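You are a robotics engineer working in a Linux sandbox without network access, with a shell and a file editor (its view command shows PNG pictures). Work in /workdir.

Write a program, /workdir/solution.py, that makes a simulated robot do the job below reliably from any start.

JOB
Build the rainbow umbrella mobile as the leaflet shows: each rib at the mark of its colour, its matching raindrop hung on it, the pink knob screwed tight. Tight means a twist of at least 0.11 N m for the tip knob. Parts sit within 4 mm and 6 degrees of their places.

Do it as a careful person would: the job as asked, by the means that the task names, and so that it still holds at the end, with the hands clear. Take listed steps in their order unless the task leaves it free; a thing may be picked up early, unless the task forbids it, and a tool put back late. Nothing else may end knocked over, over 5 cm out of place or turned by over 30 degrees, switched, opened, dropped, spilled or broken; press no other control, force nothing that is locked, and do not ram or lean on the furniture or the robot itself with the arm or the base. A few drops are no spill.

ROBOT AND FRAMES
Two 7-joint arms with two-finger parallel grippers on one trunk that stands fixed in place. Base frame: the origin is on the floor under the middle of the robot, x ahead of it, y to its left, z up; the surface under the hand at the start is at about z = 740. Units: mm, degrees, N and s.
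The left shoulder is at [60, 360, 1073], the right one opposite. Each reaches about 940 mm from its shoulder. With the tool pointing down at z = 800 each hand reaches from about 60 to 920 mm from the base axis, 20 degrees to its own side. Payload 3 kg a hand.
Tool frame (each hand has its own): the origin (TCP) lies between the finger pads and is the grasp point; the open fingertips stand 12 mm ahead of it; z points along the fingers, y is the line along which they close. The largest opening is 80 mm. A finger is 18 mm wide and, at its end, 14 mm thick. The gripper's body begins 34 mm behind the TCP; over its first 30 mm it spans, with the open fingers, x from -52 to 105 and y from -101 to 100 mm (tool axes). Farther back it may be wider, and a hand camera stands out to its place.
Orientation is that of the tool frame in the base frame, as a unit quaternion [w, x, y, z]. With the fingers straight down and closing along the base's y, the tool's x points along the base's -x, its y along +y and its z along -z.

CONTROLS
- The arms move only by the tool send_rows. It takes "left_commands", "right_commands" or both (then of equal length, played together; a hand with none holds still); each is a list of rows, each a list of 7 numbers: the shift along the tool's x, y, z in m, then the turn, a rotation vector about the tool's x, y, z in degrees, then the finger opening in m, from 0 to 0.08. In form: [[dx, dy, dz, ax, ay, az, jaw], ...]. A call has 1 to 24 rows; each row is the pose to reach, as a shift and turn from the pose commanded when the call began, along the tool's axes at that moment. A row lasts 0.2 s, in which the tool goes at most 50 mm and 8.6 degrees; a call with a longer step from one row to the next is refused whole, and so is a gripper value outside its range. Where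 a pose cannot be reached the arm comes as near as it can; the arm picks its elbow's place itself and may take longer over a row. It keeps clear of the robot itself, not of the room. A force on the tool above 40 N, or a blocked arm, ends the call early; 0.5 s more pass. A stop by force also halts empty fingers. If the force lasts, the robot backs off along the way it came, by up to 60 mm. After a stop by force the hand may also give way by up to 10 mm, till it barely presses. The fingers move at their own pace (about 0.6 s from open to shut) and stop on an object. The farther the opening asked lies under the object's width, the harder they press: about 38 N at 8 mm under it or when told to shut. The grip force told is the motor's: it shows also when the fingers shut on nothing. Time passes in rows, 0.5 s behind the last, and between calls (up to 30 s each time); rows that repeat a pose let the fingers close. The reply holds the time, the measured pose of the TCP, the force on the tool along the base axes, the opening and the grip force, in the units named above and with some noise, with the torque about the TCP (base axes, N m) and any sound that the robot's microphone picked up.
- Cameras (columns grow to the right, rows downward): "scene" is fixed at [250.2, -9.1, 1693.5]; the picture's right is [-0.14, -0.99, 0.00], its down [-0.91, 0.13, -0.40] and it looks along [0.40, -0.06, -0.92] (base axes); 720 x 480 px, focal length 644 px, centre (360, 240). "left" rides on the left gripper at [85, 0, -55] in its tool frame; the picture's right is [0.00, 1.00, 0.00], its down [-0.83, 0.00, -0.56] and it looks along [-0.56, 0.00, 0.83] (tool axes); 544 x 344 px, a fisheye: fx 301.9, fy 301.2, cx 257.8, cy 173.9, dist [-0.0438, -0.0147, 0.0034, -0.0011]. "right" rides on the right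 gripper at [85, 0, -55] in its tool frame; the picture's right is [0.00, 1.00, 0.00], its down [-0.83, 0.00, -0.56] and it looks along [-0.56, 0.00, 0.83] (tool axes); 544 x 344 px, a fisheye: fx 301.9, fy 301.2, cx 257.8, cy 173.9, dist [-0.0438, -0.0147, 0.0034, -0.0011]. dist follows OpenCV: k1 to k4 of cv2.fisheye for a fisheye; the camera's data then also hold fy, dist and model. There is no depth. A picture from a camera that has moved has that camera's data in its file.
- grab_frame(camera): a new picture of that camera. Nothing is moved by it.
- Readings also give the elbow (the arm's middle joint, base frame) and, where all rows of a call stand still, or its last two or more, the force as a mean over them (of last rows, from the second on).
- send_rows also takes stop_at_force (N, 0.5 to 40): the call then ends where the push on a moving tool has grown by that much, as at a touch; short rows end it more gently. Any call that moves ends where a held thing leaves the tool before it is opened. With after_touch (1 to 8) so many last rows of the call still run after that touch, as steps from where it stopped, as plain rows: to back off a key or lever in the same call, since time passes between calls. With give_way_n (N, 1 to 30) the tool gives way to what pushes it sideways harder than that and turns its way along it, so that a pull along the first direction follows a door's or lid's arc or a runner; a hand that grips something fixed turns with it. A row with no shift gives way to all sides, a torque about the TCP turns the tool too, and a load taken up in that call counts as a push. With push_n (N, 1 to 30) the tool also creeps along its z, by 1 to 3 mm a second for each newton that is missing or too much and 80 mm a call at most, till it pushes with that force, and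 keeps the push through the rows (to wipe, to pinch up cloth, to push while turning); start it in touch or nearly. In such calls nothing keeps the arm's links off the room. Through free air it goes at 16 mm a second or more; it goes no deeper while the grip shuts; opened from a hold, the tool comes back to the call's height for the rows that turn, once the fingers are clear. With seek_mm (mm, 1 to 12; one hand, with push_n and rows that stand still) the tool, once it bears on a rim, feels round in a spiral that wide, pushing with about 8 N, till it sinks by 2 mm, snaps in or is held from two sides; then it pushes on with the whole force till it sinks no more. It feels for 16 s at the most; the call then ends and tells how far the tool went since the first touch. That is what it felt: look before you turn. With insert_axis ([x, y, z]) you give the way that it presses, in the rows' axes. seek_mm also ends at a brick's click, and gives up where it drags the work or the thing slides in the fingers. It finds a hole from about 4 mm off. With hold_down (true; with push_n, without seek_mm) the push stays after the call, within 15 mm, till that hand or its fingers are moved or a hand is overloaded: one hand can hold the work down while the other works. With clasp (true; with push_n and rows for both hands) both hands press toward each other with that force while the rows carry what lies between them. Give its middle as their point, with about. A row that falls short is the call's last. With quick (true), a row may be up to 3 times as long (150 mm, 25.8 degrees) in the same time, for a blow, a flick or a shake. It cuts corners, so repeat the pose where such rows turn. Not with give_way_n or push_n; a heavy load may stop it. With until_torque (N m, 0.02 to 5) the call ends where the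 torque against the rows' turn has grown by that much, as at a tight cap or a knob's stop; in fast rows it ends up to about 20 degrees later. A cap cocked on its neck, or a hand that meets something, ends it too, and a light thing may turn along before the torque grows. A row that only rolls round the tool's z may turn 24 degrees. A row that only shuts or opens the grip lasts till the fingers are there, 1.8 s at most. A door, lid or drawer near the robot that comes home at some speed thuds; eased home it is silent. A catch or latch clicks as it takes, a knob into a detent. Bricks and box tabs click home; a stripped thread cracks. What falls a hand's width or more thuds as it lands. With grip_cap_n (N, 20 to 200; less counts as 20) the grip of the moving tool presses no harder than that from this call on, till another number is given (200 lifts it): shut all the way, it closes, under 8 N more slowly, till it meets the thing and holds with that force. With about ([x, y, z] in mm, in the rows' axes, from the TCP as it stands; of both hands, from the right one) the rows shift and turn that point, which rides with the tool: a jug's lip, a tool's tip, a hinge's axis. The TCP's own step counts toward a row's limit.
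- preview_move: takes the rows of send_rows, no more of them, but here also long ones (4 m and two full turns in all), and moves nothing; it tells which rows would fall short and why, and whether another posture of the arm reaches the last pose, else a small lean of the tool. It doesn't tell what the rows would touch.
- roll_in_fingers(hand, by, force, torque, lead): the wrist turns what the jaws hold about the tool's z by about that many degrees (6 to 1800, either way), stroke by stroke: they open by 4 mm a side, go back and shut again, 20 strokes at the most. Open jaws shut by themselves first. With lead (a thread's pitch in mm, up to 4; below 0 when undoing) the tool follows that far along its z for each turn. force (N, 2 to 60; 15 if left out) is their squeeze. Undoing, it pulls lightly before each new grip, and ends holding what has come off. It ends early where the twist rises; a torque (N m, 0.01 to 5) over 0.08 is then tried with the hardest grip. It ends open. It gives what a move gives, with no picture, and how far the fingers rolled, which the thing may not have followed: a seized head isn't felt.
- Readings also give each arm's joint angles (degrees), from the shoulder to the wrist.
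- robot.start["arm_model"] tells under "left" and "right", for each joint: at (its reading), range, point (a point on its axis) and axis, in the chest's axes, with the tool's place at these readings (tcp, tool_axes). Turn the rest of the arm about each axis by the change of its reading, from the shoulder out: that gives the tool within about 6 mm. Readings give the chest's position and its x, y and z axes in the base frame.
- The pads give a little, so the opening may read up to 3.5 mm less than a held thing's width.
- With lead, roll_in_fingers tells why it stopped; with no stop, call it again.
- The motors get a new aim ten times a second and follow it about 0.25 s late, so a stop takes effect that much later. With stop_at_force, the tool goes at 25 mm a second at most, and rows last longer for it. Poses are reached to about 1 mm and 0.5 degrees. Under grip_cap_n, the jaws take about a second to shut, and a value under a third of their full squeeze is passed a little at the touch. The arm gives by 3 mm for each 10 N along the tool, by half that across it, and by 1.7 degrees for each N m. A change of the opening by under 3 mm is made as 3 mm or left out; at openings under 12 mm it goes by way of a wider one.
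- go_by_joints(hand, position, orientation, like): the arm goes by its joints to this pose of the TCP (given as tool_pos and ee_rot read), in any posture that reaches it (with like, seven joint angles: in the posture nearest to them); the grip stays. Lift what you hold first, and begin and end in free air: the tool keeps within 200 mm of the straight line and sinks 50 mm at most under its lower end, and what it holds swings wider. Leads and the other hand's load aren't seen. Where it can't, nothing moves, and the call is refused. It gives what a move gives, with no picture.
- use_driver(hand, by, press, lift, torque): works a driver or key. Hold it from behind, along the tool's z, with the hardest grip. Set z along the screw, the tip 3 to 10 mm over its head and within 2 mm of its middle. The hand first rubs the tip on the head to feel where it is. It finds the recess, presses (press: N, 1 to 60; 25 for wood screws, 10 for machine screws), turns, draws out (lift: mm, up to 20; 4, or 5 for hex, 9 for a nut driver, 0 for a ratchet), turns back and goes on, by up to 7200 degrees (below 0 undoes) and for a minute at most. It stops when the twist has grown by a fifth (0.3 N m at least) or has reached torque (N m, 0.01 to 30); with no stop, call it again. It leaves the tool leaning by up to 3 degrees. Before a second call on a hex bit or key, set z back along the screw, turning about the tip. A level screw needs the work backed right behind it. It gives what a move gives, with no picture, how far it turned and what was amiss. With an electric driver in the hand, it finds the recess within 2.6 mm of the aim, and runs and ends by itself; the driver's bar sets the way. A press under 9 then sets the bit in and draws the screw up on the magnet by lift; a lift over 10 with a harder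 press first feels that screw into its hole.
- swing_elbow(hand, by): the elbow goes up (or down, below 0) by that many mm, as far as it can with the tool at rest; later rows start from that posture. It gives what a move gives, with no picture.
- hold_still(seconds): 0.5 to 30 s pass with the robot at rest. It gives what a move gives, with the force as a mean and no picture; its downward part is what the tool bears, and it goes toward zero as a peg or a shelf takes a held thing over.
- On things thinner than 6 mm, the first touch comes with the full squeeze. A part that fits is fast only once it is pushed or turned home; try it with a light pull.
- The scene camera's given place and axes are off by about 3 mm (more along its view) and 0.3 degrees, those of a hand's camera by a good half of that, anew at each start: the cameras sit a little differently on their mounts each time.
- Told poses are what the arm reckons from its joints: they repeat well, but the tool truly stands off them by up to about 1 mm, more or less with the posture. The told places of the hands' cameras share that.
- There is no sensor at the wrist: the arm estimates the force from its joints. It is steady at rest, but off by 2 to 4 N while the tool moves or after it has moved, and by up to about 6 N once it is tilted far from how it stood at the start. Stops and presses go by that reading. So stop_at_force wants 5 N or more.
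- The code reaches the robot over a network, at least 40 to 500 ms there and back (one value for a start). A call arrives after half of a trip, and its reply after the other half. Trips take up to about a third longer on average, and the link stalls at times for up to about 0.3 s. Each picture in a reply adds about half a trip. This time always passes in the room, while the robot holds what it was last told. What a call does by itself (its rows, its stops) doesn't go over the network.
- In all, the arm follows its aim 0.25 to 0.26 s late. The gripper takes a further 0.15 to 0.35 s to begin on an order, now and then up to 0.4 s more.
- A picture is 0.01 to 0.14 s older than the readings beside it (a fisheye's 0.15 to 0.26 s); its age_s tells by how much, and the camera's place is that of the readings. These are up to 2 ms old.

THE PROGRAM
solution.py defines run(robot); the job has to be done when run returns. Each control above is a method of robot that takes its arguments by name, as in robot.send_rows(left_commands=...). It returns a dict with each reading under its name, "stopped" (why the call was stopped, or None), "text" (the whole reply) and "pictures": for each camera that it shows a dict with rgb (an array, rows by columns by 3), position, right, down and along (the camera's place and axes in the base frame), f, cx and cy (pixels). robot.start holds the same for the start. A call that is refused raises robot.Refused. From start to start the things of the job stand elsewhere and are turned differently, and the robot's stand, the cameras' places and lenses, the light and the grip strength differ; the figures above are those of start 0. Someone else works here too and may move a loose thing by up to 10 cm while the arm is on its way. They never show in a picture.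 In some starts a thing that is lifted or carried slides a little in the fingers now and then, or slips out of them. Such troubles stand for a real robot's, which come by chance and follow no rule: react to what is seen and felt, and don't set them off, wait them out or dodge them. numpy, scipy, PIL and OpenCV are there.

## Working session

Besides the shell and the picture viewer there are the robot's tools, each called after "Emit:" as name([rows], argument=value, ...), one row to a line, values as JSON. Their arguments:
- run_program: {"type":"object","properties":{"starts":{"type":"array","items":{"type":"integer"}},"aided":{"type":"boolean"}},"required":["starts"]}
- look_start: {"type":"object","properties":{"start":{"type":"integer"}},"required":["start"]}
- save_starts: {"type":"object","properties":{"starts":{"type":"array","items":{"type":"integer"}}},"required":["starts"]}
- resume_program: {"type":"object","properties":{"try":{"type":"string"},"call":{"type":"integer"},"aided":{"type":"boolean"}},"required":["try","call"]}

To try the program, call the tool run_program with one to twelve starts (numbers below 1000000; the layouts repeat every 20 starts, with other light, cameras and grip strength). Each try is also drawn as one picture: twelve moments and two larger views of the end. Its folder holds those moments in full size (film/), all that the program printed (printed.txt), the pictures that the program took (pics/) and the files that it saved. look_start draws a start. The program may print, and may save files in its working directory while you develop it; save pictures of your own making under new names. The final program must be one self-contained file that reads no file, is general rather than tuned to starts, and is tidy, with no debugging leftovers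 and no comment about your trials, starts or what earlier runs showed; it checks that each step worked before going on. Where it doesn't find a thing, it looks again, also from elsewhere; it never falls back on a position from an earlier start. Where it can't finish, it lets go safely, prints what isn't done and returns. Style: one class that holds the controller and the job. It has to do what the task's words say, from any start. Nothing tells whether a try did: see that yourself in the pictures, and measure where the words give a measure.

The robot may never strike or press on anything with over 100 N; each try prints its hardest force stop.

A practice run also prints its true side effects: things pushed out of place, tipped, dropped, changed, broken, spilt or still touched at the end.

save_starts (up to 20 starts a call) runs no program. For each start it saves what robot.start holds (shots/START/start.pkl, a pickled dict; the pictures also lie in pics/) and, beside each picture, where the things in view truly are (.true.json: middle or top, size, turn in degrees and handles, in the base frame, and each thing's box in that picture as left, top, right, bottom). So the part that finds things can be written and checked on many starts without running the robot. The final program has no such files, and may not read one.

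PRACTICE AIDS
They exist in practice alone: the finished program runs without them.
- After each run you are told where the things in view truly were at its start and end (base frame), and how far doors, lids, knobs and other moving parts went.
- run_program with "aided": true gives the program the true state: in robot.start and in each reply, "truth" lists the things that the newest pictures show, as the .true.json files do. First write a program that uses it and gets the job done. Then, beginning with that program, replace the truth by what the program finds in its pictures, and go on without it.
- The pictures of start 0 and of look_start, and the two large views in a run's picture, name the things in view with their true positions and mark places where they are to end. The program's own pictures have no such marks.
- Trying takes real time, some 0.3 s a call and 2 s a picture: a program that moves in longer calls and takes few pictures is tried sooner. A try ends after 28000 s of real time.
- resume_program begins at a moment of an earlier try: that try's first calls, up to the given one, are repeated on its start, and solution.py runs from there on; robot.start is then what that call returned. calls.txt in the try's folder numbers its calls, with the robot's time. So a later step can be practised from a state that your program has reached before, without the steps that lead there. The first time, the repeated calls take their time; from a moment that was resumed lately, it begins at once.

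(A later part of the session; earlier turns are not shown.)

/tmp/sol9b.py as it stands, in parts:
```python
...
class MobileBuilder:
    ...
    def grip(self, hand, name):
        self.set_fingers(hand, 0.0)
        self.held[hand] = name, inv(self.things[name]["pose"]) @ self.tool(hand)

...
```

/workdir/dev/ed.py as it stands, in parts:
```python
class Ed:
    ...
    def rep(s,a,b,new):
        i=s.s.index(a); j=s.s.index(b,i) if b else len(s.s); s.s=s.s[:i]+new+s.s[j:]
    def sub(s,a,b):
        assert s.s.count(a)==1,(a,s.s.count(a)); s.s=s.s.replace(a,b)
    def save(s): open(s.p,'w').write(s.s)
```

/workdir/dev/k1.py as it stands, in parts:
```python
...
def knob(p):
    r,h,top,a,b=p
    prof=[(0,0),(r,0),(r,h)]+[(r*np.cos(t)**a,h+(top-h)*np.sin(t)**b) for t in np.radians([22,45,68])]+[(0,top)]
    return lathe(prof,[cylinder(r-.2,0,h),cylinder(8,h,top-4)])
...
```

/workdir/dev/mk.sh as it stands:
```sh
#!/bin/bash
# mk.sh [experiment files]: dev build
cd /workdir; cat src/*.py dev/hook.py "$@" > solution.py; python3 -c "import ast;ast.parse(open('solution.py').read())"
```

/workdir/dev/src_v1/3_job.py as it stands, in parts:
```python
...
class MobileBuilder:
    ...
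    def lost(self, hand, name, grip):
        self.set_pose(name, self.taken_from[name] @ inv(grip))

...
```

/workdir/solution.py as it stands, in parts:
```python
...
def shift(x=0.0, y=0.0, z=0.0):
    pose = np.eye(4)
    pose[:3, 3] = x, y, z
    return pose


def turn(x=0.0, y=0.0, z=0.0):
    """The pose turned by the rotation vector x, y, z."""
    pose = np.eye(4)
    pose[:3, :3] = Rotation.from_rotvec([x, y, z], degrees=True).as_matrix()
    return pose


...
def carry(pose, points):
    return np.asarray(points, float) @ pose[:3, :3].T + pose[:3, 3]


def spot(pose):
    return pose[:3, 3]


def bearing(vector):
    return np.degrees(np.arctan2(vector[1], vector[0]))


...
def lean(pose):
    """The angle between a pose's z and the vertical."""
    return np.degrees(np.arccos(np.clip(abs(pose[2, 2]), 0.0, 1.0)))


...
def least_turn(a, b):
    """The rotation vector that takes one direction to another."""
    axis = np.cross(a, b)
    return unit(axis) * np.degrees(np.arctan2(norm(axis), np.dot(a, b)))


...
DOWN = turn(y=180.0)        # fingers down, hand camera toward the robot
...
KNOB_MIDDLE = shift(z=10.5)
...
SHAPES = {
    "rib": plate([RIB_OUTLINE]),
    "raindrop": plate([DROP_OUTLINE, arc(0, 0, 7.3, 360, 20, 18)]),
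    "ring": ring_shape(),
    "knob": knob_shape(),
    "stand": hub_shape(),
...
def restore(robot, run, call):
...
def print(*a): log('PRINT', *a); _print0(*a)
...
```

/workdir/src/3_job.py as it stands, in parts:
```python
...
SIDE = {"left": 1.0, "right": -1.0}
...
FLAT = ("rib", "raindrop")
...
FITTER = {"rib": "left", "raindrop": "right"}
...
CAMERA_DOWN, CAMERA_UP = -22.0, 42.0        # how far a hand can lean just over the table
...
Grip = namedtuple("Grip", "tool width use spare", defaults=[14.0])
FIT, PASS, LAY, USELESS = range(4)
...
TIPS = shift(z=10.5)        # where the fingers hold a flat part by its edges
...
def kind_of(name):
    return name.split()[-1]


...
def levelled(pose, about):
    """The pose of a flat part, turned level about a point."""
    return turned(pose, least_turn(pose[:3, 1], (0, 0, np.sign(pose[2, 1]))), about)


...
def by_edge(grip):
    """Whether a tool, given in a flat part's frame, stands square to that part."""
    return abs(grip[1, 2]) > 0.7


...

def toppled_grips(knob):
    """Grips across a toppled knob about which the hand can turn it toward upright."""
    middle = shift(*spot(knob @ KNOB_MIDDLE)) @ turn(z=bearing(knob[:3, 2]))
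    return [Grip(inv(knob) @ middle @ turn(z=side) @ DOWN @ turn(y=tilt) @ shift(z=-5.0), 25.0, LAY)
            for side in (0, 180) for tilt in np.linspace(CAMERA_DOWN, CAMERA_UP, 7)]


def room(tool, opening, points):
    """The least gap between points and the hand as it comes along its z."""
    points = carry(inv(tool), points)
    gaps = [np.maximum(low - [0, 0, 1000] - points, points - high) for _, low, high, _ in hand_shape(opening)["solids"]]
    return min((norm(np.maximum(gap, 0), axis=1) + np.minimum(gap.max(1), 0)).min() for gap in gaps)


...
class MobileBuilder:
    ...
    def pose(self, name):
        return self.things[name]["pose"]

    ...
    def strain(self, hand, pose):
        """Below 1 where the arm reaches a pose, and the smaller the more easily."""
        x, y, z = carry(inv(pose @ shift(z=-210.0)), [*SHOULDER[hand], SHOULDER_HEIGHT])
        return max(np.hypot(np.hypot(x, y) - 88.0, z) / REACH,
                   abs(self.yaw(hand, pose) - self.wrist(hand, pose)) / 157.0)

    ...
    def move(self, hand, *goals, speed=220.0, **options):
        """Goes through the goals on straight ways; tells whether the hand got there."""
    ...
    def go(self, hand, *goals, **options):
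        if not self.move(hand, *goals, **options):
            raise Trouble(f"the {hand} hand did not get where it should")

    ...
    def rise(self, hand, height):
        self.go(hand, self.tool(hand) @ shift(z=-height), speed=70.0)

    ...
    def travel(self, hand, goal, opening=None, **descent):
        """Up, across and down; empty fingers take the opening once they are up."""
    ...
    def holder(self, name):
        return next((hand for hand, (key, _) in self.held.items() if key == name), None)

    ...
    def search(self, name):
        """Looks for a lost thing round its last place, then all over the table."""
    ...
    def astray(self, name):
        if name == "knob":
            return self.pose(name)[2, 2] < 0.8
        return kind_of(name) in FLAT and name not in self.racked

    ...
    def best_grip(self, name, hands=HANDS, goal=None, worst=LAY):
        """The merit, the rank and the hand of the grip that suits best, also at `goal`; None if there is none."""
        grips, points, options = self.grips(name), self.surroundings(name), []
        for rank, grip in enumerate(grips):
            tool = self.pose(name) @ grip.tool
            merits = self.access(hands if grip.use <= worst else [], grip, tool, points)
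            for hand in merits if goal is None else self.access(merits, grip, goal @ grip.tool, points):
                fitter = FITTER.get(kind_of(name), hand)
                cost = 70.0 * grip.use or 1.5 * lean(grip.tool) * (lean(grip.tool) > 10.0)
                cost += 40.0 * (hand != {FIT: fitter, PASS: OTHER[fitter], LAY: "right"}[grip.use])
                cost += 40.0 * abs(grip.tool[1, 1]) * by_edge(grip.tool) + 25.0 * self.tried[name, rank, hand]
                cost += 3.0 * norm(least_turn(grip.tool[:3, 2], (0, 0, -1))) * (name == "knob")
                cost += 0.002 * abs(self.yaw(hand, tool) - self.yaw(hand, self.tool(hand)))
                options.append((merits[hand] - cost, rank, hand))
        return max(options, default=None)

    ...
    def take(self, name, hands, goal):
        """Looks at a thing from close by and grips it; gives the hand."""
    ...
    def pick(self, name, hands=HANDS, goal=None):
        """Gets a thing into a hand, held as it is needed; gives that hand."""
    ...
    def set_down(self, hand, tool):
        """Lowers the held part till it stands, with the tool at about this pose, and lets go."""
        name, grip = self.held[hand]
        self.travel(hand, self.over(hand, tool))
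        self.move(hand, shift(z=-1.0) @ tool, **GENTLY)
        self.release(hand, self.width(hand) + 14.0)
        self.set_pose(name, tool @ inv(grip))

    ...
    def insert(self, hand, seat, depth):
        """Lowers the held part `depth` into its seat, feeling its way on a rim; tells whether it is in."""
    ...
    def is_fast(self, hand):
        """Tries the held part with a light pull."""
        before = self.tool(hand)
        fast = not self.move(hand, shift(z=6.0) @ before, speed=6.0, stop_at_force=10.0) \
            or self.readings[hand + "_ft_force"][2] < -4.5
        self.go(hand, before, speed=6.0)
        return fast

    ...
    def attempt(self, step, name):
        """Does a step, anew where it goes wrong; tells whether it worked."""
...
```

```bash
cd /workdir; sed -n 600,1170p src/3_job.py
```

```text
        if skin[:, 2].max() > TABLE + 8.0:
            return None
        middle = shift(*carry(self.pose(name), MIDDLE[kind_of(name)])[:2], TABLE + 13.8)
        beside, ways = KDTree(points[points[:, 2] < TABLE + 33.0, :2]), []
        for angle, length in product(range(0, 360, 10), (30, 60, 90, 120)):
            step = carry(turn(z=angle), (length, 0, 0))
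            gaps = [beside.query(skin[:, :2] + part * step[:2])[0].min() for part in np.linspace(0, 1, 9)]
            if gaps[-1] > max(gaps[0] + 10.0, 24.0) and min(gaps) > min(gaps[0] - 1.5, 7.0) \
                    and middle[0, 3] + step[0] > self.pose("rib rack")[0, 3] - TABLE_FRONT + 40.0:
                ways.append((0.2 * length - min(gaps[-1], 35.0), angle, length))
        for _, angle, length in sorted(ways):
            x, y, _ = carry(inv(middle @ turn(z=angle)), skin).T
            back = x[abs(y) < 15.0].min() - 19.0
            places = [middle @ turn(z=angle) @ shift(x=back + way) @ turn(z=-angle) for way in (0, length / 2, length)]
            options = []
            for yaw in range(0, 360, 30):
                tools, merits = [place @ turn(z=yaw) @ DOWN for place in places], HANDS
                for tool in tools:
                    merits = self.access(merits, SHUT, tool, points)
                options += [(merit, hand, tools[0], tools[-1]) for hand, merit in merits.items()]
            if options:
                return max(options, key=lambda option: option[0])[1:]
        return None

    def push(self, name, hand, start, end):
        """Pushes a part that lies on the table into the open with shut fingers."""
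        self.park(OTHER[hand])
        self.travel(hand, start, 0.0, **GENTLY)
        self.move(hand, end, **GENTLY)
        self.set_pose(name, self.tool(hand) @ inv(start) @ self.pose(name))
        self.go(hand, shift(*4.0 * unit(spot(start) - spot(end))) @ self.tool(hand) @ shift(z=-20.0), speed=25.0)
        raise Trouble(f"the {name} had to be pushed into the open", name)

    def make_way(self, name):
        """Does the first thing that helps to get at a part, after which the step has to begin anew."""
        self.move_aside(name, lambda: self.best_grip(name, worst=PASS))
        self.move_aside(name, lambda: self.best_grip(name))
        way = self.best_push(name)
        if way:
            self.push(name, *way)
        self.move_aside(name, lambda: self.best_push(name))

    def lay_out(self, hand):
        """Lays a part that can't be used as it is held on a rack or beside it, so that it can be taken better."""
        name, grip = self.held[hand]
        skin = self.things[name]["shape"]["skin"]
        if name == "knob":
            tool = DOWN @ turn(y=CAMERA_UP if grip[2, 0] > 0 else CAMERA_DOWN)
            laid, worst = tool @ inv(grip), LAY
        else:
            tool = self.vacated[hand] @ turn(x=0.0 if by_edge(grip) else 15.0)
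            points = carry(tool @ inv(grip), skin)
            laid = levelled(tool @ inv(grip), spot(tool @ TIPS) if by_edge(grip) else points[points[:, 2].argmin()])
            worst = PASS
        skin = np.vstack([carry(laid, skin), carry(tool, (0, 0, 12))])
        foot = shift(*((skin.min(0) + skin.max(0)) / 2)[:2], skin[:, 2].min())
        places = [spot(self.pose(kind + " rack")) + (x, y, 2.5 - RACK_HEIGHT * (y != 0))
                  for y in (0, -130) for kind in FLAT for x in (0, -55, 55)]
        options = []
        for motion in (shift(*place) @ turn(z=angle) @ inv(foot) for place in places for angle in range(0, 360, 30)):
            choice = self.access([hand], self.grip[hand], motion @ tool, self.surroundings(name)) \
                and self.would_do(name, motion @ laid, lambda: self.best_grip(name, worst=worst))
            if choice:
                options.append((choice[0], shift(z=-2.0) @ motion @ tool))
        if not options:
            self.set_down(hand, self.vacated[hand])
            raise Blocked(f"there is no room to lay out the {name}", name)
        self.set_down(hand, max(options, key=lambda option: option[0])[1])
        raise Trouble(f"the {name} had to be laid out", name)

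    def see_before_grip(self, view, name):
        """Finds a thing from close by; tells whether it is where it was thought to be."""
        before, seen = self.pose(name), True
        if name == "stand":
            self.see_stand(view)
        elif self.astray(name):
            seen = self.locate([view], name, [0.7, 0.7, 0.7, 0.5, 0.5, 0.5], 0.25, reaches=(10, 6, 4, 2, 2))
        elif name in self.racked:
            row = [name] + sorted(key for key in self.racked - {name} if kind_of(key) == kind_of(name))
            pose, share, _ = self.match([view], row, [2, 2, 0.1, 0.1, 0.1, 0.5], reaches=(12, 8, 4, 2.5, 2))
            if share > 0.5:
                for key in row:
                    self.set_pose(key, pose @ inv(before) @ self.pose(key))
            seen = self.locate([view], name, [0.5, 0.5, 0.3, 1, 1, 1], reaches=(3, 2, 2))
        else:
            seen = self.locate([view], name, [3, 3, 0.3, 0.1, 0.1, 0.1]) or self.find([view], name)
        if not seen:
            raise Trouble(f"the {name} is not to be seen", name)
        return apart(before, self.pose(name)) < 8.0

    def shut_on(self, hand, name, grip):
        self.set_fingers(hand, 0.0)
        if abs(self.width(hand) - grip.width) > 2.5 + 0.03 * grip.width:
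            raise Trouble(f"the {name} is not between the fingers", name)
        self.grip[hand] = grip
        self.hold(hand, name)

    def take(self, name, hands, goal):
        """Looks at a thing from close by and grips it; gives the hand."""
        astray = self.astray(name)
        for _ in range(3):
            choice = self.best_grip(name, hands, goal)
            if choice is None:
                if name != "stand":
                    self.make_way(name)
                raise Blocked(f"there is no way to take the {name}", name)
            _, rank, hand = choice
            grip = self.grips(name)[rank]
            self.park(OTHER[hand])
            self.tried[name, rank, hand] += astray
            self.travel(hand, self.pose(name) @ grip.tool @ shift(z=-50.0), grip.width + grip.spare,
                        **(GENTLY if astray else {}))
            if self.see_before_grip(self.look(hand), name):
                break
        else:
            raise Trouble(f"the {name} does not stay put")
        tool = self.pose(name) @ grip.tool
        if by_edge(grip.tool):
            self.move(hand, tool @ shift(z=-8.0), **GENTLY)
            self.move(hand, tool @ shift(z=8.0), speed=8.0, stop_at_force=7.0)
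        elif not self.move(hand, tool, **GENTLY):
            raise Trouble(f"the fingers met something at the {name}", name)
        self.shut_on(hand, name, grip)
        if name != "stand":
            self.vacated[hand] = self.tool(hand)
        if kind_of(name) in FLAT:
            self.racked.discard(name)
            self.rise(hand, 25.0)
        return hand

    def hand_over(self, hand):
        """Passes a flat part to the other hand, both leaning alike; gives that hand."""
        (name, own), other = self.held[hand], OTHER[hand]
        pose, axis = shift(*spot(self.site)[:2], 1040.0), own[:3, 2]
        pose[:3, :3] = Rotation.align_vectors([(0, -SIDE[hand], 0), (0, 0, -1)],
                                              unit(np.array([axis + (0, 0, 1), axis - (0, 0, 1)])))[0].as_matrix()
        self.travel(hand, pose @ shift(*-spot(own)) @ own)
        grip = min(GRIPS[kind_of(name)], key=lambda grip: lean(grip.tool) - 5.0 * grip.tool[:3, 0] @ axis
                   + self.strain(other, self.pose(name) @ grip.tool))
        self.travel(other, self.pose(name) @ grip.tool @ shift(z=-50.0), 26.0)
        if not self.locate([self.look(other)], name, [2, 2, 2, 3, 3, 3], 0.4, reaches=(20, 12, 8, 5, 3, 2)):
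            raise Trouble(f"the {name} is not to be made out in the fingers")
        self.hold(hand, name)
        self.go(other, self.pose(name) @ grip.tool, **GENTLY)
        self.shut_on(other, name, grip)
        self.release(hand, self.width(hand) + 14.0)
        self.rise(hand, 60.0)
        return other

    def pick(self, name, hands=HANDS, goal=None):
        """Gets a thing into a hand, held as it is needed; gives that hand."""
        self.search(name)
        hand, unsure = self.holder(name), self.astray(name)
        if hand and name in ("ring", "knob"):
            self.set_down(hand, self.vacated[hand])
        hand = self.holder(name) or self.take(name, hands, goal)
        self.park(OTHER[hand])
        if self.grip[hand].use == LAY:
            self.lay_out(hand)
        if self.grip[hand].use == PASS:
            hand = self.hand_over(hand)
        if unsure:
            self.gauge(hand)
        return hand

    def set_down(self, hand, tool):
        """Lowers the held part till it stands, with the tool at about this pose, and lets go."""
        name, grip = self.held[hand]
        self.travel(hand, self.over(hand, tool))
        self.move(hand, shift(z=-1.0) @ tool, **GENTLY)
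        self.release(hand, self.width(hand) + 14.0)
        self.set_pose(name, tool @ inv(grip))

    def free_place(self, name):
        """A place for a round part beyond the raindrops' rack, away from the other one."""
        other = self.pose("ring" if name == "knob" else "knob")
        places = [shift(x, -125.0, -RACK_HEIGHT) @ upright(self.pose("raindrop rack"), TABLE + RACK_HEIGHT)
                  for x in (-60.0, 60.0)]
        return max(places, key=lambda place: min(apart(place, other), 100.0))

    def move_stand(self, goal):
        """Carries the stand just above the table."""
        hand = self.pick("stand", [hand for hand in HANDS if hand not in self.held], goal)
        self.go(hand, shift(z=7.0) @ self.tool(hand), speed=25.0)
        self.move(hand, self.tool_for(hand, shift(z=7.0) @ goal), speed=25.0, stop_at_force=10.0)
        self.go(hand, shift(z=-7.5) @ self.tool(hand), speed=15.0)
        self.release(hand, self.width(hand) + 24.0)
        self.rise(hand, 60.0)
        self.see_stand(self.look(hand))

    def stand_error(self):
        """The turn that the stand lacks for the left wrist to reach all slots; None if it stands well."""
        stand = self.pose("stand")
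        error = (self.wrist("left", self.site) - bearing(stand[:3, 0])) % SECTOR - SECTOR / 2
        error *= len(self.mounted) < 8
        return None if apart(stand, self.site) < 18.0 and abs(error) < 9.0 else error

    def set_stand(self, _=None):
        self.search("stand")
        for _ in range(3):
            if self.stand_error() is None:
                return
            self.move_stand(self.site @ turn(z=bearing(self.pose("stand")[:3, 0]) + self.stand_error()))
        raise Trouble("the stand does not get to its place")

    def pick_for_stand(self, name):
        """Gets a part into a hand and the stand back to its place; gives the hand."""
        if name in self.racked:
            self.set_stand()
        hand = self.pick(name)
        self.set_stand()
        self.park(OTHER[hand])
        return hand

    def face(self, hand, place):
        """Turns the stand, where need be, so that the hand can bring its part to `place()` on it."""
        stand, tool = self.pose("stand"), self.tool_for(hand, place())
        for steps in (0, 1, -1, 2, -2, 3, -3) * (hand != FITTER[kind_of(self.held[hand][0])]):
            goal = stand @ turn(z=steps * SECTOR)
            if self.strain(hand, goal @ inv(stand) @ tool) < 0.93:
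                if steps:
                    self.move_stand(goal)
                    self.park(OTHER[hand])
                return

    def clear_site(self, name):
        """Sets the ring or the knob aside where it would end under the ribs or in the stand's way."""
        start = spot(self.pose("stand"))
        way = [shift(*(start + part * (spot(self.site) - start))) for part in np.linspace(0, 1, 9)]
        if self.holder(name) or apart(self.pose(name), self.site) < ELBOW_ROOM \
                or min(apart(self.pose(name), pose) for pose in way) < 92.0:
            hand = self.pick(name, ["right"])
            self.set_down(hand, shift(*spot(self.free_place(name))[:2], TABLE + self.held[hand][1][2, 3])
                          @ turn(z=90.0) @ DOWN)

    # -------------------------------------------------------------- what is in the hand

    def check_grip(self, hand, view, play, trusted):
        """Tells whether the held part sits in the fingers as it did, a flat one to within `play`.

        A sheen may hide a flat part's far end, which passes only where the grip is `trusted`.
        """
        name, tool = self.held[hand][0], self.tool(hand)
        if name in ("ring", "knob"):
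            item = {**self.things[name], "shape": RING_HOLE if name == "ring" else SHAPES[name]}
            motion, share, _ = fit([view], [item], [4, 1, 0.2, 0.2, 6 if name == "knob" else 0.2, 0.1],
                                   reaches=(12, 8, 4, 2, 2), frame=tool)
            step = untwist(inv(tool) @ motion @ tool)
            return share > 0.3 and abs(step[0]) < (5.5 if name == "ring" else 3.0) and abs(step[4]) < 5.0
        step = far_end_shift(view, self.things[name])
        return (trusted if step is None else norm(step) < play) and abs(self.width(hand) - self.squeezed[hand]) < 0.5

    def trim_grip(self, hand, view):
        """Corrects where a flat part is thought to sit in the fingers by its far end."""
        name = self.held[hand][0]
        step = far_end_shift(view, self.things[name]) if kind_of(name) in FLAT else None
        if step is not None:
            self.set_pose(name, shift(*step) @ self.pose(name))
            self.hold(hand, name)

    def gauge(self, hand):
        """Shows a flat part that has slid in the fingers to the other hand's camera."""
        name, other, side = self.held[hand][0], OTHER[hand], SIDE[hand]
        station = shift(self.site[0, 3], self.site[1, 3] + 120.0 * side, 1020.0)
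        self.park(other)
        self.travel(hand, station @ DOWN)
        self.travel(other, station @ shift(-15.0, -165.0 * side, 75.0) @ turn(z=90.0 * side) @ turn(y=-34) @ DOWN)
        view, tool = self.look(other), self.tool(hand)
        self.park(other)
        matches = [self.match([view], [name], [8, 0.8, 8, 0.3, 15, 0.3], tool @ turn(y=angle) @ inv(self.held[hand][1]),
                              frame=tool, reaches=(12, 8, 5, 3, 2)) for angle in range(-40, 41, 10)]
        pose, share, _ = max(matches, key=lambda match: match[2])
        if share < 0.55:
            raise Trouble(f"the {name} is not to be made out in the fingers")
        self.set_pose(name, pose)
        self.hold(hand, name)
        self.trim_grip(hand, self.look(hand))

    def bring(self, hand, way, rib=None):
        """Brings the held part down along the poses `way()`, which move with the stand or a rib."""
        name = self.held[hand][0]
        for gauged, play in enumerate((1.4, 1.6, 2.0, 2.5)):
            self.travel(hand, self.over(hand, self.tool_for(hand, way()[0])))
            high = self.look(hand)
            self.see_stand(high)
            if self.stand_error() is not None:
                raise Trouble("the stand has been moved")
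            if self.check_grip(hand, high, play + 1.0, gauged > 1):
                if rib:
                    self.see_rib(high, rib)
                self.go(hand, *(self.tool_for(hand, pose) for pose in way()))
                low = self.look(hand)
                if rib:
                    self.see_rib(low, rib)
                else:
                    self.see_stand(low)
                if self.check_grip(hand, low, play, gauged > 1):
                    self.trim_grip(hand, low)
                    return
            if name in ("ring", "knob"):
                break
            self.gauge(hand)
        raise Trouble(f"the {name} slid in the fingers")

    def insert(self, hand, seat, depth):
        """Lowers the held part `depth` into its seat, feeling its way on a rim; tells whether it is in."""
        name, enough = self.held[hand][0], seat[2, 3] + depth / 2
        self.settle(hand, shift(z=depth + 5.0) @ seat)
        self.slide(hand, shift(z=-2.0) @ seat, speed=6.0, stop_at_force=7.0)
        if self.pose(name)[2, 3] > enough:
            self.send(hand, [self.tool(hand)] * 4, push_n=10.0, seek_mm=4.0,
                      insert_axis=(-self.tool(hand)[2, :3]).tolist())
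        return self.pose(name)[2, 3] <= enough

    def is_fast(self, hand):
        """Tries the held part with a light pull."""
        before = self.tool(hand)
        fast = not self.move(hand, shift(z=6.0) @ before, speed=6.0, stop_at_force=10.0) \
            or self.readings[hand + "_ft_force"][2] < -4.5
        self.go(hand, before, speed=6.0)
        return fast

    # -------------------------------------------------------------- the leaflet's steps

    def between_ribs(self, hand, height):
        """The tool over the hub, with its camera looking between two ribs."""
        stand = upright(self.pose("stand"), HUB_TOP + height)
        return stand @ turn(z=round((self.wrist(hand, stand) - bearing(stand[:3, 0])) / SECTOR) * SECTOR) @ DOWN

    def on_axis(self, hand, height):
        """The pose for a held round part over the hub."""
        tool = self.between_ribs(hand, height)
        return upright(tool, tool[2, 3]) @ turn(z=-bearing(self.held[hand][1][:3, 0]))

    def mount_rib(self, name):
        def slot():
            return slot_pose(self.pose("stand"), self.things[name]["tone"])

        hand = self.pick_for_stand(name)
        self.face(hand, slot)
        self.bring(hand, lambda: [slot() @ shift(12.0, 7.0, 40.0)])
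        if not self.insert(hand, slot(), TAB_DEPTH):
            raise Trouble(f"the {name} did not go in")
        self.release(hand, 16.0)
        self.rise(hand, 60.0)
        self.go(hand, self.tool(hand) @ shift(y=-45.0))
        view = self.look(hand)
        self.see_stand(view)
        self.see_rib(view, name)
        self.mounted.append(name)

    def on_stud(self, name):
        """Whether the ring or the knob is on the stud already, as after a step that was cut short."""
        self.search(name)
        return not self.holder(name) and apart(self.pose(name), self.pose("stand")) < 4.0

    def put_ring(self, name):
        if not self.on_stud(name):
            hand = self.pick_for_stand(name)
            self.bring(hand, lambda: [self.on_axis(hand, STUD_TOP + 25.0)])
            if not self.insert(hand, self.on_axis(hand, RING_SEAT), STUD_TOP - RING_SEAT):
                raise Trouble("the ring did not go over the stud")
            self.release(hand, 50.0)
            self.rise(hand, 50.0)
            view = self.look(hand)
            self.see_stand(view)
            if not self.locate([view], name, [1, 1, 1, 2, 2, 0.1], 0.2, guess=self.pose("stand") @ shift(z=RING_SEAT)):
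                raise Trouble("the ring does not lie on the ribs", name)
        self.mounted.append(name)

    def start_knob(self, name):
        if not self.on_stud(name):
            hand = self.pick_for_stand(name)
            self.bring(hand, lambda: [self.on_axis(hand, STUD_TOP + 25.0)])
            self.insert(hand, self.on_axis(hand, STUD_TOP - 3.0), 3.0)
            self.roll(hand, 100.0, push_n=4.0)
            if not self.is_fast(hand):
                raise Trouble("the knob did not take on the stud")
            del self.held[hand]
            self.call("roll_in_fingers", hand=hand, by=360, force=15.0, lead=PITCH)
            self.see_knob(hand)
        self.mounted.append(name)

    def see_knob(self, hand):
        """Lets go of the knob and looks at it; gives how far the stand has turned along."""
        before, height = self.pose("stand"), self.pose("knob")[2, 3] - HUB_TOP
        self.set_fingers(hand, 42.0)
        self.rise(hand, 45.0)
        self.roll(hand, SIDE[hand] * (self.readings[hand + "_joint angles"][6] - WRIST_MIDDLE))
        self.straighten(hand)
        self.go(hand, self.between_ribs(hand, KNOB_SEAT + 62.0))
        view = self.look(hand)
        self.see_stand(view)
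        if not self.locate([view], "knob", [1, 1, 3, 0.5, 0.5, 0.1], 0.25, reaches=(10, 6, 4, 2, 2),
                           guess=self.pose("stand") @ shift(z=height)):
            raise Trouble("the knob is not on the stud", "knob")
        return -untwist(inv(before) @ self.pose("stand"))[5]

    def tighten_knob(self, name):
        """Runs the knob home, then turns on till the whole stand turns along, which takes well over TIGHT."""
        hand, home = min(HANDS, key=lambda hand: apart(self.tool(hand), self.site)), False
        for _ in range(10):
            grip = self.between_ribs(hand, KNOB_SEAT + (16.5 if home else 18.0))
            if apart(self.tool(hand), grip) > 8.0:
                self.travel(hand, shift(z=45.0) @ grip)
            self.opening[hand] = 42.0
            self.go(hand, shift(z=45.0) @ grip)
            self.go(hand, grip, **GENTLY)
            if home:
                self.set_fingers(hand, 0.0)
                self.roll(hand, 60.0)
                if self.see_knob(hand) > 20.0 and self.pose(name)[2, 3] < HUB_TOP + KNOB_SEAT + 2.5:
                    return
                home = False
            else:
                reply = self.call("roll_in_fingers", hand=hand, by=720, force=15.0, torque=2 * TIGHT, lead=PITCH)
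                home = abs(self.see_knob(hand)) > 15.0 or reply["stopped"]
        raise Trouble("the knob does not get tight")

    def hook(self, hand, name, out, up, tilt=DROP_LEAN):
        """A pose for a raindrop by its notch, with the face outward that suits the wrist."""
        grip = self.held[hand][1] if hand in self.held else GRIPS["raindrop"][0].tool
        poses = [self.pose(rib_of(name)) @ NOTCH @ shift(out, 0.0, up) @ turn(y=tilt) @ turn(z=side)
                 for side in (-90, 90)]
        return min(poses, key=lambda pose: abs(self.yaw(hand, pose @ grip) - self.wrist(hand, self.pose("stand"))))

    def off_notch(self, name):
        return spot(inv(self.pose(rib_of(name)) @ NOTCH) @ self.pose(name))

    def askew(self, name):
        """The angle by which a hanging raindrop is not square to its rib's slot."""
        pose = inv(slot_pose(self.pose("stand"), self.things[name]["tone"])) @ self.pose(name)
        return min(norm(untwist(pose @ turn(z=side))[3:]) for side in (-90, 90))

    def thread(self, name):
        """Brings a raindrop's hole over the hook's tip and into the notch; gives the hand that holds it."""
        hand, rib = self.pick_for_stand(name), rib_of(name)
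        self.face(hand, lambda: self.hook(hand, name, 24.0, 4.0))
        self.bring(hand, lambda: [self.hook(hand, name, 32.0, 12.0, 0.0), self.hook(hand, name, 24.0, 4.0)], rib)
        self.settle(hand, self.hook(hand, name, 19.0, 3.8))
        way = [shift(*(spot(self.hook(hand, name, *point)) - spot(self.pose(name)))) @ self.tool(hand)
               for point in ((13.0, 3.8), (10.0, 7.5), (0.0, 7.0))]
        self.move(hand, *way, speed=7.0, stop_at_force=7.0)
        view = self.look(hand)
        matches = [self.match([view], [rib], [2, 0.5, 0.3, 0.2, 0.2, 0.5], self.pose(rib) @ shift(x=-pushed),
                              reaches=(8, 5, 3, 2)) for pushed in (0, 3, 6, 9, 12)]
        pose, share, _ = max(matches, key=lambda match: match[2])
        self.set_pose(rib, pose)
        if share < 0.35 or abs(self.off_notch(name)[0]) > 2.5:
            self.go(hand, shift(*self.pose(rib)[:3, 0] * 28.0) @ self.tool(hand), speed=12.0)
            raise Trouble(f"the {name} did not go over its hook")
        return hand

    def take_hanging(self, name):
        """Grips a raindrop on its hook, drawing its tip away from the rib; gives the hand that holds it."""
        hand, grip = FITTER["raindrop"], GRIPS["raindrop"][0].tool
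        self.park(OTHER[hand])
        self.travel(hand, self.hook(hand, name, 0.0, 0.0) @ grip @ shift(z=-40.0), 16.0)
        view = self.look(hand)
        self.see_stand(view)
        self.see_rib(view, rib_of(name))
        if not self.locate([view], name, [2, 2, 2, 5, 5, 5]):
            raise Trouble(f"the {name} does not hang on its rib", name)
        out = self.off_notch(name)[0]
        self.go(hand, self.hook(hand, name, out - 6.0, 10.0) @ grip, **GENTLY)
        self.set_fingers(hand, 12.0)
        self.move(hand, self.hook(hand, name, out, 0.0) @ grip, speed=12.0, stop_at_force=8.0)
        self.set_pose(name, self.tool(hand) @ inv(grip))
        self.shut_on(hand, name, GRIPS["raindrop"][0])
        self.slide(hand, self.hook(hand, name, 0.0, 3.0), speed=8.0, stop_at_force=7.0)
        return hand

    def hang_raindrop(self, name):
        self.search("stand")
        self.search(name)
        on_hook = not self.holder(name) and norm(self.off_notch(name)) < 7.0
        hand = self.take_hanging(name) if on_hook else self.thread(name)
        hanging, clear = self.hook(hand, name, 0.0, 0.0), self.tool_for(hand, self.hook(hand, name, *WAY_OFF))
        self.move(hand, self.tool_for(hand, self.hook(hand, name, *LET_GO)), speed=8.0, stop_at_force=7.0)
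        self.release(hand, 12.0)
        self.opening[hand] = 22.0
        self.go(hand, clear, speed=70.0)
        if not self.locate([self.look(hand)], name, [2, 2, 2, 5, 5, 5], guess=upright(hanging, hanging[2, 3])):
            raise Trouble(f"the {name} does not hang on its rib", name)
        if self.askew(name) > ASKEW:
            raise Trouble(f"the {name} hangs askew")
        self.mounted.append(name)

    def inspect(self, _):
        """Looks the mobile over from all sides and hangs anew the raindrops that have been disturbed."""
        views = self.views_round(self.pose("stand"))
        self.see_stand(views[0])
        amiss = [name for name in RAINDROPS
                 if not self.locate(views, name, [2, 2, 2, 5, 5, 5], 0.5) or self.askew(name) > ASKEW + 1.0]
        if amiss:
            self.mounted = [name for name in self.mounted if name not in amiss]
            self.stage(self.hang_raindrop, list(amiss))
            raise Trouble(f"not in place: {', '.join(amiss)}")

    def leave(self, _):
        """Sets down what is still held and takes the hands away."""
        for hand in sorted(HANDS, key=lambda hand: hand in self.held):
            if hand in self.held:
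                self.set_down(hand, self.vacated[hand])
            self.park(hand)

    # -------------------------------------------------------------- the whole

    def recover(self):
        """Gets the hands clear after a step that did not work."""
        for hand in HANDS:
            if self.holder("stand") == hand:
                self.lost.add(self.held.pop(hand)[0])
            if self.over(hand, self.tool(hand))[2, 3] > self.tool(hand)[2, 3] + 3.0:
                if hand not in self.held:
                    self.set_fingers(hand, min(self.width(hand) + 8.0, 80.0))
                self.move(hand, self.tool(hand) @ shift(z=-30.0), speed=40.0)
                self.move(hand, self.over(hand, self.tool(hand)), speed=60.0)

    def attempt(self, step, name):
        """Does a step, anew where it goes wrong; tells whether it worked."""
        for _ in range(TRIES):
            try:
                if self.troubled:
                    self.recover()
                self.troubled = False
                step(name)
                return True
            except (Trouble, self.robot.Refused) as trouble:
                print(f"{name}: {trouble}")
                self.troubled = True
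                self.lost.update({getattr(trouble, "missing", None)} - {None})
                if isinstance(trouble, Blocked):
                    break
        return False

    def stage(self, step, names):
        """Does a step for each name, putting off those that can't be done yet; strikes out those done."""
        while names:
            for name in names:
                if self.attempt(step, name):
                    names.remove(name)
                    break
                if self.held:
                    return False
            else:
                return False
        return True

    def run(self):
        stages = [(self.survey, ["table"]), (self.clear_site, ["knob", "ring"]),
                  (self.set_stand, ["stand"]), (self.mount_rib, list(RIBS)),
                  (self.put_ring, ["ring"]), (self.start_knob, ["knob"]), (self.tighten_knob, ["knob"]),
                  (self.hang_raindrop, list(RAINDROPS)), (self.inspect, ["mobile"])]
        all(self.stage(step, names) for step, names in stages)
        self.attempt(self.leave, "hands")
        for step, names in stages:
            if names:
                print(f"not done: {step.__name__.replace('_', ' ')} ({', '.join(names)})")


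def run(robot):
    MobileBuilder(robot).run()
```

```bash
cd /workdir; sed -n 315,342p src/3_job.py; cat dev/hook.py; cat dev/x14.py; cat dev/x9.py; cat dev/ed.py; cat dev/L
```

```text
            self.travel(hand, self.over(hand, shift(150.0, 0.0, -70.0) @ self.rest(hand)))
            self.travel(hand, self.rest(hand))

    def roll(self, hand, angle, **options):
        """Turns the hand about its own axis."""
        parts = (1 - np.cos(np.linspace(0.0, np.pi, int(abs(angle) / 12.0) + 5))) / 2
        if not self.send(hand, [self.tool(hand) @ turn(z=angle * part) for part in parts[1:]], **options):
            raise Trouble(f"the {hand} wrist did not turn")

    def set_fingers(self, hand, opening):
        self.opening[hand] = opening
        self.send(hand, [self.tool(hand)] * 2)

    def hold(self, hand, name):
        """Notes that the hand holds a thing, which the fingers have centred between them."""
        pose = inv(self.tool(hand)) @ self.pose(name)
        if not by_edge(inv(pose)):
            normal = pose[:3, 1] if kind_of(name) in FLAT else unit((0, 1, 0) - pose[1, 2] * pose[:3, 2])
            square = least_turn(normal, (0, np.sign(normal[1]), 0))
            pose = shift(y=-pose[1, 3]) @ turned(pose, square, spot(pose))
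        self.held[hand], self.squeezed[hand] = (name, inv(pose)), self.width(hand)
        self.set_pose(name, self.tool(hand) @ pose)

    def holder(self, name):
        return next((hand for hand, (key, _) in self.held.items() if key == name), None)

    def release(self, hand, opening):
        self.held.pop(hand, None)


# ================================================================== dev hook
import pickle as _pk, time as _tm, traceback as _tb, os as _os, sys as _sys
np.set_printoptions(suppress=True, linewidth=220, precision=2)
_LOG = []; _REC = []; _FITS = []; _STATES = {}; _B = []
_init0 = MobileBuilder.__init__
def _init(self, robot): _init0(self, robot); _B.append(self)
MobileBuilder.__init__ = _init
def _snap(b):
    import copy
    d = {k: copy.deepcopy(v) for k, v in vars(b).items() if k not in ('robot', 'readings', 'things')}
    d['things'] = {n: dict(t, shape=_name(t), pose=t['pose'].copy()) for n, t in b.things.items()}
    d['grip'] = {h: tuple(g) for h, g in b.grip.items()}
    return d
def restore(robot, run, call):
    'call: numbered as in that run\'s own log'
    b = MobileBuilder(robot); d = _pk.load(open(f'/workdir/runs/{run}/states.pkl', 'rb'))[call]
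    vars(b).update(d); b.grip = {h: Grip(*g) for h, g in b.grip.items()}
    for t in b.things.values(): t['shape'] = SHAPES[t['shape']]
    rec = _pk.load(open(f'/workdir/runs/{run}/rec.pkl', 'rb'))
    for r in rec[:call + 1]: b.readings.update(r[2])
    b.readings.update(robot.start)
    return b
def same_moment(robot, run, call):
    r = _pk.load(open(f'/workdir/runs/{run}/rec.pkl', 'rb'))[call]
    if r[0] != 'grab_frame': return abs(r[2]['clock'] - robot.start.get('clock', -9)) < 0.2
    c = r[1]['camera']; p = robot.start.get('pictures', {}).get(c)
    return p is not None and norm(np.subtract(p['position'], r[2]['pictures'][c]['position'])) < 0.3
def log(*a): _LOG.append(' '.join(str(x) for x in a))
def brief(p): return np.round([*spot(p), *Rotation.from_matrix(p[:3,:3]).as_euler('ZYX',degrees=True)],1)
class Spy:
    def __init__(s, robot, replay=None):
        s.r = robot; s.replay = replay or []; s.start = s.replay[0][2] if s.replay else robot.start; s.n = 0; s.h = 'left'
        _REC.append(('start', {}, s.start))
    def __getattr__(s, name):
        if name == 'Refused': return s.r.Refused
        def f(**kw):
            if _B: _STATES[s.n] = _snap(_B[-1])
            s.n += 1
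            if s.n < len(s.replay):
                rep = s.replay[s.n][2]
                assert s.replay[s.n][0] == name, ('replay differs', s.n, name, s.replay[s.n][0])
            else:
                try: rep = getattr(s.r, name)(**kw)
                except Exception as e:
                    log(f'#{s.n}', name, 'REFUSED', e); raise
            _REC.append((name, kw, rep))
            h = s.h = kw.get('hand') or ('left' if 'left_commands' in kw else 'right' if 'right_commands' in kw else s.h)
            o = {k: v for k, v in kw.items() if not k.endswith('_commands')}
            if name == 'grab_frame': log(f'#{s.n} picture', kw['camera'], *[l for l in rep['text'].split('\n') if l.startswith('heard')])
            elif h + '_tool_pos' in rep:
                log(f'#{s.n}', name[:4], h[0], len(kw.get(h + '_commands', [])), o or '', 'p', np.array(rep[h + '_tool_pos']), 'F', np.array(rep[h + '_ft_force']), 'M', rep[h + '_moment'][2], 'w', rep[h + '_grip_width'], 't', rep['clock'], 'STOP ' + str(rep['stopped'])[:90] if rep['stopped'] else '')
                extra = [l for l in rep['text'].split('\n') if not l.startswith(('left', 'right', 'clock', 'chest', 'stopped', 'stops so far'))]
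                if extra: log('     text:', ' | '.join(extra)[:400])
            return rep
        return f
_fit0 = fit
def _name(it):
    for k, v in SHAPES.items():
        if it['shape'] is v: return k
    return 'pads'
def fit(views, items, slack, others=(), **kw):
    r = _fit0(views, items, slack, others, **kw)
    fr = kw.get('frame'); fr = items[0]['pose'] if fr is None else fr
    log(f'   fit{len(_FITS)}', _name(items[0]), items[0]['tone'], f'x{len(items)} v{len(views)}', 'd', untwist(inv(fr) @ r[0] @ fr), 'share %.2f n %d' % r[1:3], 'at', brief(r[0] @ fr))
    _FITS.append(dict(views=list(views), items=[dict(i) for i in items], others=[dict(i) for i in others], slack=slack, kw=kw, out=r))
    return r
def _finish():
    open('log.txt', 'w').write('\n'.join(_LOG) + '\n')
    with open('states.pkl', 'wb') as f: _pk.dump(_STATES, f)
    with open('rec.pkl', 'wb') as f: _pk.dump(_REC, f)
    if _os.environ.get('KEEPFITS'): _pk.dump(_FITS, open('fits.pkl', 'wb'))
_run0 = globals().get('run')
RESUME = None
def run(robot):
    replay = None
    if RESUME: replay = _pk.load(open(f'/workdir/runs/{RESUME[0]}/rec.pkl', 'rb'))[:RESUME[1] + 1]
    try: (globals().get('experiment') or _run0)(Spy(robot, replay))
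    except Exception: log(_tb.format_exc()); print(_tb.format_exc()[-500:])
    finally: _finish()

_print0 = print
def print(*a): log('PRINT', *a); _print0(*a)
_att0 = MobileBuilder.attempt
def _att(self, step, *a): log('=====', step.__name__, *a); return _att0(self, step, *a)
MobileBuilder.attempt = _att
_fes0 = far_end_shift
def far_end_shift(view, item):
    r = _fes0(view, item); log('   far end', None if r is None else view['tool'][:3, :3].T @ r); return r
_ask0 = MobileBuilder.askew
def _ask(self, name): r = _ask0(self, name); log('ASKEW', name, round(r, 1), self.off_notch(name)); return r
MobileBuilder.askew = _ask

def experiment(robot):
    call = 227 if robot.start['clock'] < 460 else 236
    b = restore(robot, '044_start709', call); h = 'right'
    if call == 227:
        b.bring = lambda *a: None; b.pick_for_stand = lambda n: h
        b.start_knob('knob'); b.tighten_knob('knob')
    else:
        b.lost.add('knob'); b.troubled = True
        b.attempt(b.start_knob, 'knob') and b.attempt(b.tighten_knob, 'knob')
    b.attempt(b.leave, 'hands')

# deliberate slip-outs in the ordinary job
_take0 = MobileBuilder.take
P_SLIP = {'rib': 0.12, 'raindrop': 0.15, 'ring': 0.4, 'knob': 0.4}
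def _take(self, name, hands, goal):
    if not hasattr(self, 'rng'): self.rng = np.random.default_rng(int(abs(self.robot.start['left_tool_pos'][0]) * 10 + sum(p['rgb'].sum() % 1000 for p in self.robot.start.get('pictures', {}).values()))); self.seen = set(); self.slip = {}
    self.slip = {}
    if name in self.racked or name in ('ring', 'knob') and name not in self.seen:
        if self.rng.random() < P_SLIP.get(kind_of(name), 0.0):
            self.seen.add(name); u = self.rng.random()
            self.slip[name] = self.rng.uniform(*((5, 25) if u < 0.15 else (25, 210) if u < 0.55 else (210, 600)))
    hand = _take0(self, name, hands, goal)
    log('TOOK', name, hand, brief(self.held[hand][1]), 'use', self.grip[hand].use, 'w', self.width(hand))
    return hand
MobileBuilder.take = _take
_send0 = MobileBuilder.send
def _send(self, hand, poses, start=None, **options):
    name = self.held.get(hand, [None])[0]
    if name in getattr(self, 'slip', {}):
        path = np.cumsum(norm(np.diff([spot(p) for p in [self.tool(hand), *poses]], axis=0), axis=1))
        if path[-1] > self.slip[name]:
            k = int(np.argmax(path > self.slip.pop(name)))
            _send0(self, hand, poses[:k + 1], start, **options)
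            log('DROP', name, brief(self.pose(name)))
            self.set_fingers(hand, 8.0 + self.width(hand)); self.set_fingers(hand, 0.0)
            return False
        self.slip[name] -= path[-1]
    return _send0(self, hand, poses, start, **options)
MobileBuilder.send = _send
_srch0 = MobileBuilder.search
def _srch(self, name):
    was = name in self.lost; _srch0(self, name)
    if was: log('FOUND', name, brief(self.pose(name)))
MobileBuilder.search = _srch
class Ed:
    def __init__(s,p): s.p=p; s.s=open(p).read()
    def rep(s,a,b,new):
        i=s.s.index(a); j=s.s.index(b,i) if b else len(s.s); s.s=s.s[:i]+new+s.s[j:]
    def sub(s,a,b):
        assert s.s.count(a)==1,(a,s.s.count(a)); s.s=s.s.replace(a,b)
    def save(s): open(s.p,'w').write(s.s)
#!/bin/bash
# L run from to [width]: log excerpt without fits
awk "/$2/,/$3/" /workdir/runs/$1/log.txt | grep -v "^   fit\|hardest press\|head pan[^|]*$" | sed "s/{'hand.*like': \[[^]]*\]}//; s/{'stop_at_force': \([0-9]*\).0}/f\1/; s/stopped in row [0-9]* ([a-z]* hand): //; s/ M [-0-9.]* / /; s/  */ /g" | cut -c1-${4:-150}
```

```bash
cd /workdir; cp -r src dev/src_v4; cat > /tmp/e.py <<'EOF'
import sys; sys.path.insert(0,'dev')
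from ed import Ed
e=Ed('src/3_job.py')
e.rep('    def is_fast(self, hand):','    # -------------------------------------------------------------- the leaflet','''    def is_fast(self, hand):
        """Tries the held part with a light pull."""
        if not self.move(hand, shift(z=6.0) @ self.tool(hand), speed=6.0, stop_at_force=10.0):
            return True
        fast = self.readings[hand + "_ft_force"][2] < -4.5
        self.go(hand, shift(z=-5.0) @ self.tool(hand), speed=6.0)
        return fast

''')
e.rep('def toppled_grips(knob):','def room(','''def toppled_grips(knob):
    """Grips across a toppled knob; it can be passed on where its head points away from the hand."""
    middle, grips = shift(*spot(knob @ KNOB_MIDDLE)) @ turn(z=bearing(knob[:3, 2])), []
    for side, tilt in product((0, 180), np.linspace(CAMERA_DOWN, CAMERA_UP, 7)):
        tool = inv(knob) @ middle @ turn(z=side) @ DOWN @ turn(y=tilt) @ shift(z=-5.0)
        head = np.degrees(np.arctan2(tool[2, 0], tool[2, 2]))
        grips.append(Grip(tool, 25.0, PASS if -60.0 < head < 37.0 and abs(head) > 20.0 else LAY))
    return grips


''')
e.sub('''                cost += 3.0 * norm(least_turn(grip.tool[:3, 2], (0, 0, -1))) * (name == "knob")
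''','''                cost += 0.5 * max(60.0 - lean(grip.tool), 0.0) * (name == "knob" and grip.use == PASS)
''')
e.rep('''        skin = self.things[name]["shape"]["skin"]
        if name == "knob":''','''        skin = np.vstack([carry(laid, skin)''','''        skin, tool = self.things[name]["shape"]["skin"], self.vacated[hand]
        laid = tool @ inv(grip)
        if kind_of(name) in FLAT:
            tool = tool @ turn(x=0.0 if by_edge(grip) else 15.0)
            points = carry(tool @ inv(grip), skin)
            laid = levelled(tool @ inv(grip), spot(tool @ TIPS) if by_edge(grip) else points[points[:, 2].argmin()])
''')
e.sub('lambda: self.best_grip(name, worst=worst))','lambda: self.best_grip(name, worst=PASS))')
e.sub('"""Passes a flat part to the other hand,','"""Passes a part to the other hand,')
e.sub('''                   + self.strain(other, self.pose(name) @ grip.tool))
        self.travel(other, self.pose(name) @ grip.tool @ shift(z=-50.0), 26.0)
''','''                   + 50.0 * abs(grip.tool[:3, 1] @ own[:3, 1]) + self.strain(other, self.pose(name) @ grip.tool))
        self.travel(other, self.pose(name) @ grip.tool @ shift(z=-50.0), max(grip.width + grip.spare, 26.0))
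''')
e.sub('''        self.rise(hand, 60.0)
        return other
''','''        self.rise(hand, 60.0)
        if name == "knob":
            self.vacated[other] = self.standing(other, self.pose("rib rack") if other == "left" else self.free_place(name))
        return other
''')
e.sub('hand, unsure = self.holder(name), self.astray(name)','hand, unsure = self.holder(name), self.astray(name) and kind_of(name) in FLAT')
e.sub('''    def free_place(self, name):''','''    def standing(self, hand, place):
        """The upright tool with which the held part stands at a place."""
        (name, grip), tool = self.held[hand], turn(z=-90.0 * SIDE[hand]) @ DOWN
        lowest = carry(tool @ inv(grip), self.things[name]["shape"]["skin"])[:, 2].min()
        return shift(*spot(place) - (0, 0, lowest)) @ tool

    def free_place(self, name):''')
e.sub('''        start = spot(self.pose("stand"))
        way =''','''        self.search(name)
        start = spot(self.pose("stand"))
        way =''')
e.rep('''            hand = self.pick(name, ["right"])''','''    # -------------------------------------------------------------- what is in''','''            hand = self.holder(name) or self.take(name, ["right"])
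            self.set_down(hand, self.standing(hand, self.free_place(name)))

''')
e.sub('def take(self, name, hands, goal):','def take(self, name, hands, goal=None):')
e.save()
EOF
python3 /tmp/e.py; sed -i 's/def _take(self, name, hands, goal):/def _take(self, name, hands, goal=None):/' dev/x9.py
awk 'length>120 {print FILENAME": "FNR}' src/*.py
cat > dev/x14.py <<'EOF'

def experiment(robot):
    b = restore(robot, '044_start709', 236)
    b.lost.add('knob'); b.troubled = True
    b.attempt(b.start_knob, 'knob') and b.attempt(b.tighten_knob, 'knob')
    b.attempt(b.leave, 'hands')
EOF
dev/mk.sh dev/x14.py; python3 - <<'EOF'
import sys; sys.path.insert(0,'/workdir')
import numpy as np
from solution import *
print(SHAPES['ring']['skin'][:,2].min(), SHAPES['knob']['skin'][:,2].min(), len(SHAPES['knob']['skin']))
for th in (90,110,125,134,150,175):
    k=shift(500,0,753)@turn(y=th)@inv(KNOB_MIDDLE)
    print(th,[(round(np.degrees(np.arctan2(g.tool[2,0],g.tool[2,2]))),g.use,round((k@g.tool)[2,3]-740,1)) for g in toppled_grips(k)])
EOF
```

```text
src/3_job.py: 748
0.0 0.0 234
90 [(-68, 2, np.float64(17.6)), (-79, 2, np.float64(17.9)), (-89, 2, np.float64(18.0)), (-100, 2, np.float64(17.9)), (-111, 2, np.float64(17.7)), (-121, 2, np.float64(17.3)), (-132, 2, np.float64(16.7)), (112, 2, np.float64(17.6)), (101, 2, np.float64(17.9)), (91, 2, np.float64(18.0)), (80, 2, np.float64(17.9)), (69, 2, np.float64(17.7)), (59, 2, np.float64(17.3)), (48, 2, np.float64(16.7))]
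110 [(-48, 1, np.float64(17.6)), (-59, 1, np.float64(17.9)), (-69, 2, np.float64(18.0)), (-80, 2, np.float64(17.9)), (-91, 2, np.float64(17.7)), (-101, 2, np.float64(17.3)), (-112, 2, np.float64(16.7)), (92, 2, np.float64(17.6)), (81, 2, np.float64(17.9)), (71, 2, np.float64(18.0)), (60, 2, np.float64(17.9)), (49, 2, np.float64(17.7)), (39, 2, np.float64(17.3)), (28, 1, np.float64(16.7))]
125 [(-33, 1, np.float64(17.6)), (-44, 1, np.float64(17.9)), (-54, 1, np.float64(18.0)), (-65, 2, np.float64(17.9)), (-76, 2, np.float64(17.7)), (-86, 2, np.float64(17.3)), (-97, 2, np.float64(16.7)), (77, 2, np.float64(17.6)), (66, 2, np.float64(17.9)), (56, 2, np.float64(18.0)), (45, 2, np.float64(17.9)), (34, 1, np.float64(17.7)), (24, 1, np.float64(17.3)), (13, 2, np.float64(16.7))]
134 [(-24, 1, np.float64(17.6)), (-35, 1, np.float64(17.9)), (-45, 1, np.float64(18.0)), (-56, 1, np.float64(17.9)), (-67, 2, np.float64(17.7)), (-77, 2, np.float64(17.3)), (-88, 2, np.float64(16.7)), (68, 2, np.float64(17.6)), (57, 2, np.float64(17.9)), (47, 2, np.float64(18.0)), (36, 1, np.float64(17.9)), (25, 1, np.float64(17.7)), (15, 2, np.float64(17.3)), (4, 2, np.float64(16.7))]
150 [(-8, 2, np.float64(17.6)), (-19, 2, np.float64(17.9)), (-29, 1, np.float64(18.0)), (-40, 1, np.float64(17.9)), (-51, 1, np.float64(17.7)), (-61, 2, np.float64(17.3)), (-72, 2, np.float64(16.7)), (52, 2, np.float64(17.6)), (41, 2, np.float64(17.9)), (31, 1, np.float64(18.0)), (20, 1, np.float64(17.9)), (9, 2, np.float64(17.7)), (-1, 2, np.float64(17.3)), (-12, 2, np.float64(16.7))]
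175 [(17, 2, np.float64(17.6)), (6, 2, np.float64(17.9)), (-4, 2, np.float64(18.0)), (-15, 2, np.float64(17.9)), (-26, 1, np.float64(17.7)), (-36, 1, np.float64(17.3)), (-47, 1, np.float64(16.7)), (27, 1, np.float64(17.6)), (16, 2, np.float64(17.9)), (6, 2, np.float64(18.0)), (-5, 2, np.float64(17.9)), (-16, 2, np.float64(17.7)), (-26, 1, np.float64(17.3)), (-37, 1, np.float64(16.7))]
```

```bash
cd /workdir; cat > /tmp/e.py <<'EOF'
import sys; sys.path.insert(0,'dev')
from ed import Ed
e=Ed('src/3_job.py')
e.sub('''                cost += 0.5 * max(60.0 - lean(grip.tool), 0.0) * (name == "knob" and grip.use == PASS)
''','')
e.sub('''                fitter = FITTER.get(kind_of(name), hand)
''','''                fitter = FITTER.get(kind_of(name), hand if grip.use == FIT else "right")
''')
e.sub('''            self.vacated[other] = self.standing(other, self.pose("rib rack") if other == "left" else self.free_place(name))
''','''            place = self.pose("rib rack") if other == "left" else self.free_place(name)
            self.vacated[other] = self.standing(other, place)
''')
e.save()
EOF
python3 /tmp/e.py; dev/mk.sh dev/x14.py; cat runs/044_start709/calls.txt | sed -n 230,240p | cut -c1-150
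```

```text
230 453.2 s send_rows
231 473.9 s roll_in_fingers
232 475.5 s send_rows
233 477.4 s send_rows
234 478.8 s send_rows
235 480.2 s send_rows
236 480.4 s grab_frame
237 484.8 s send_rows
238 485.0 s grab_frame
239 488.1 s send_rows
240 488.2 s grab_frame
```

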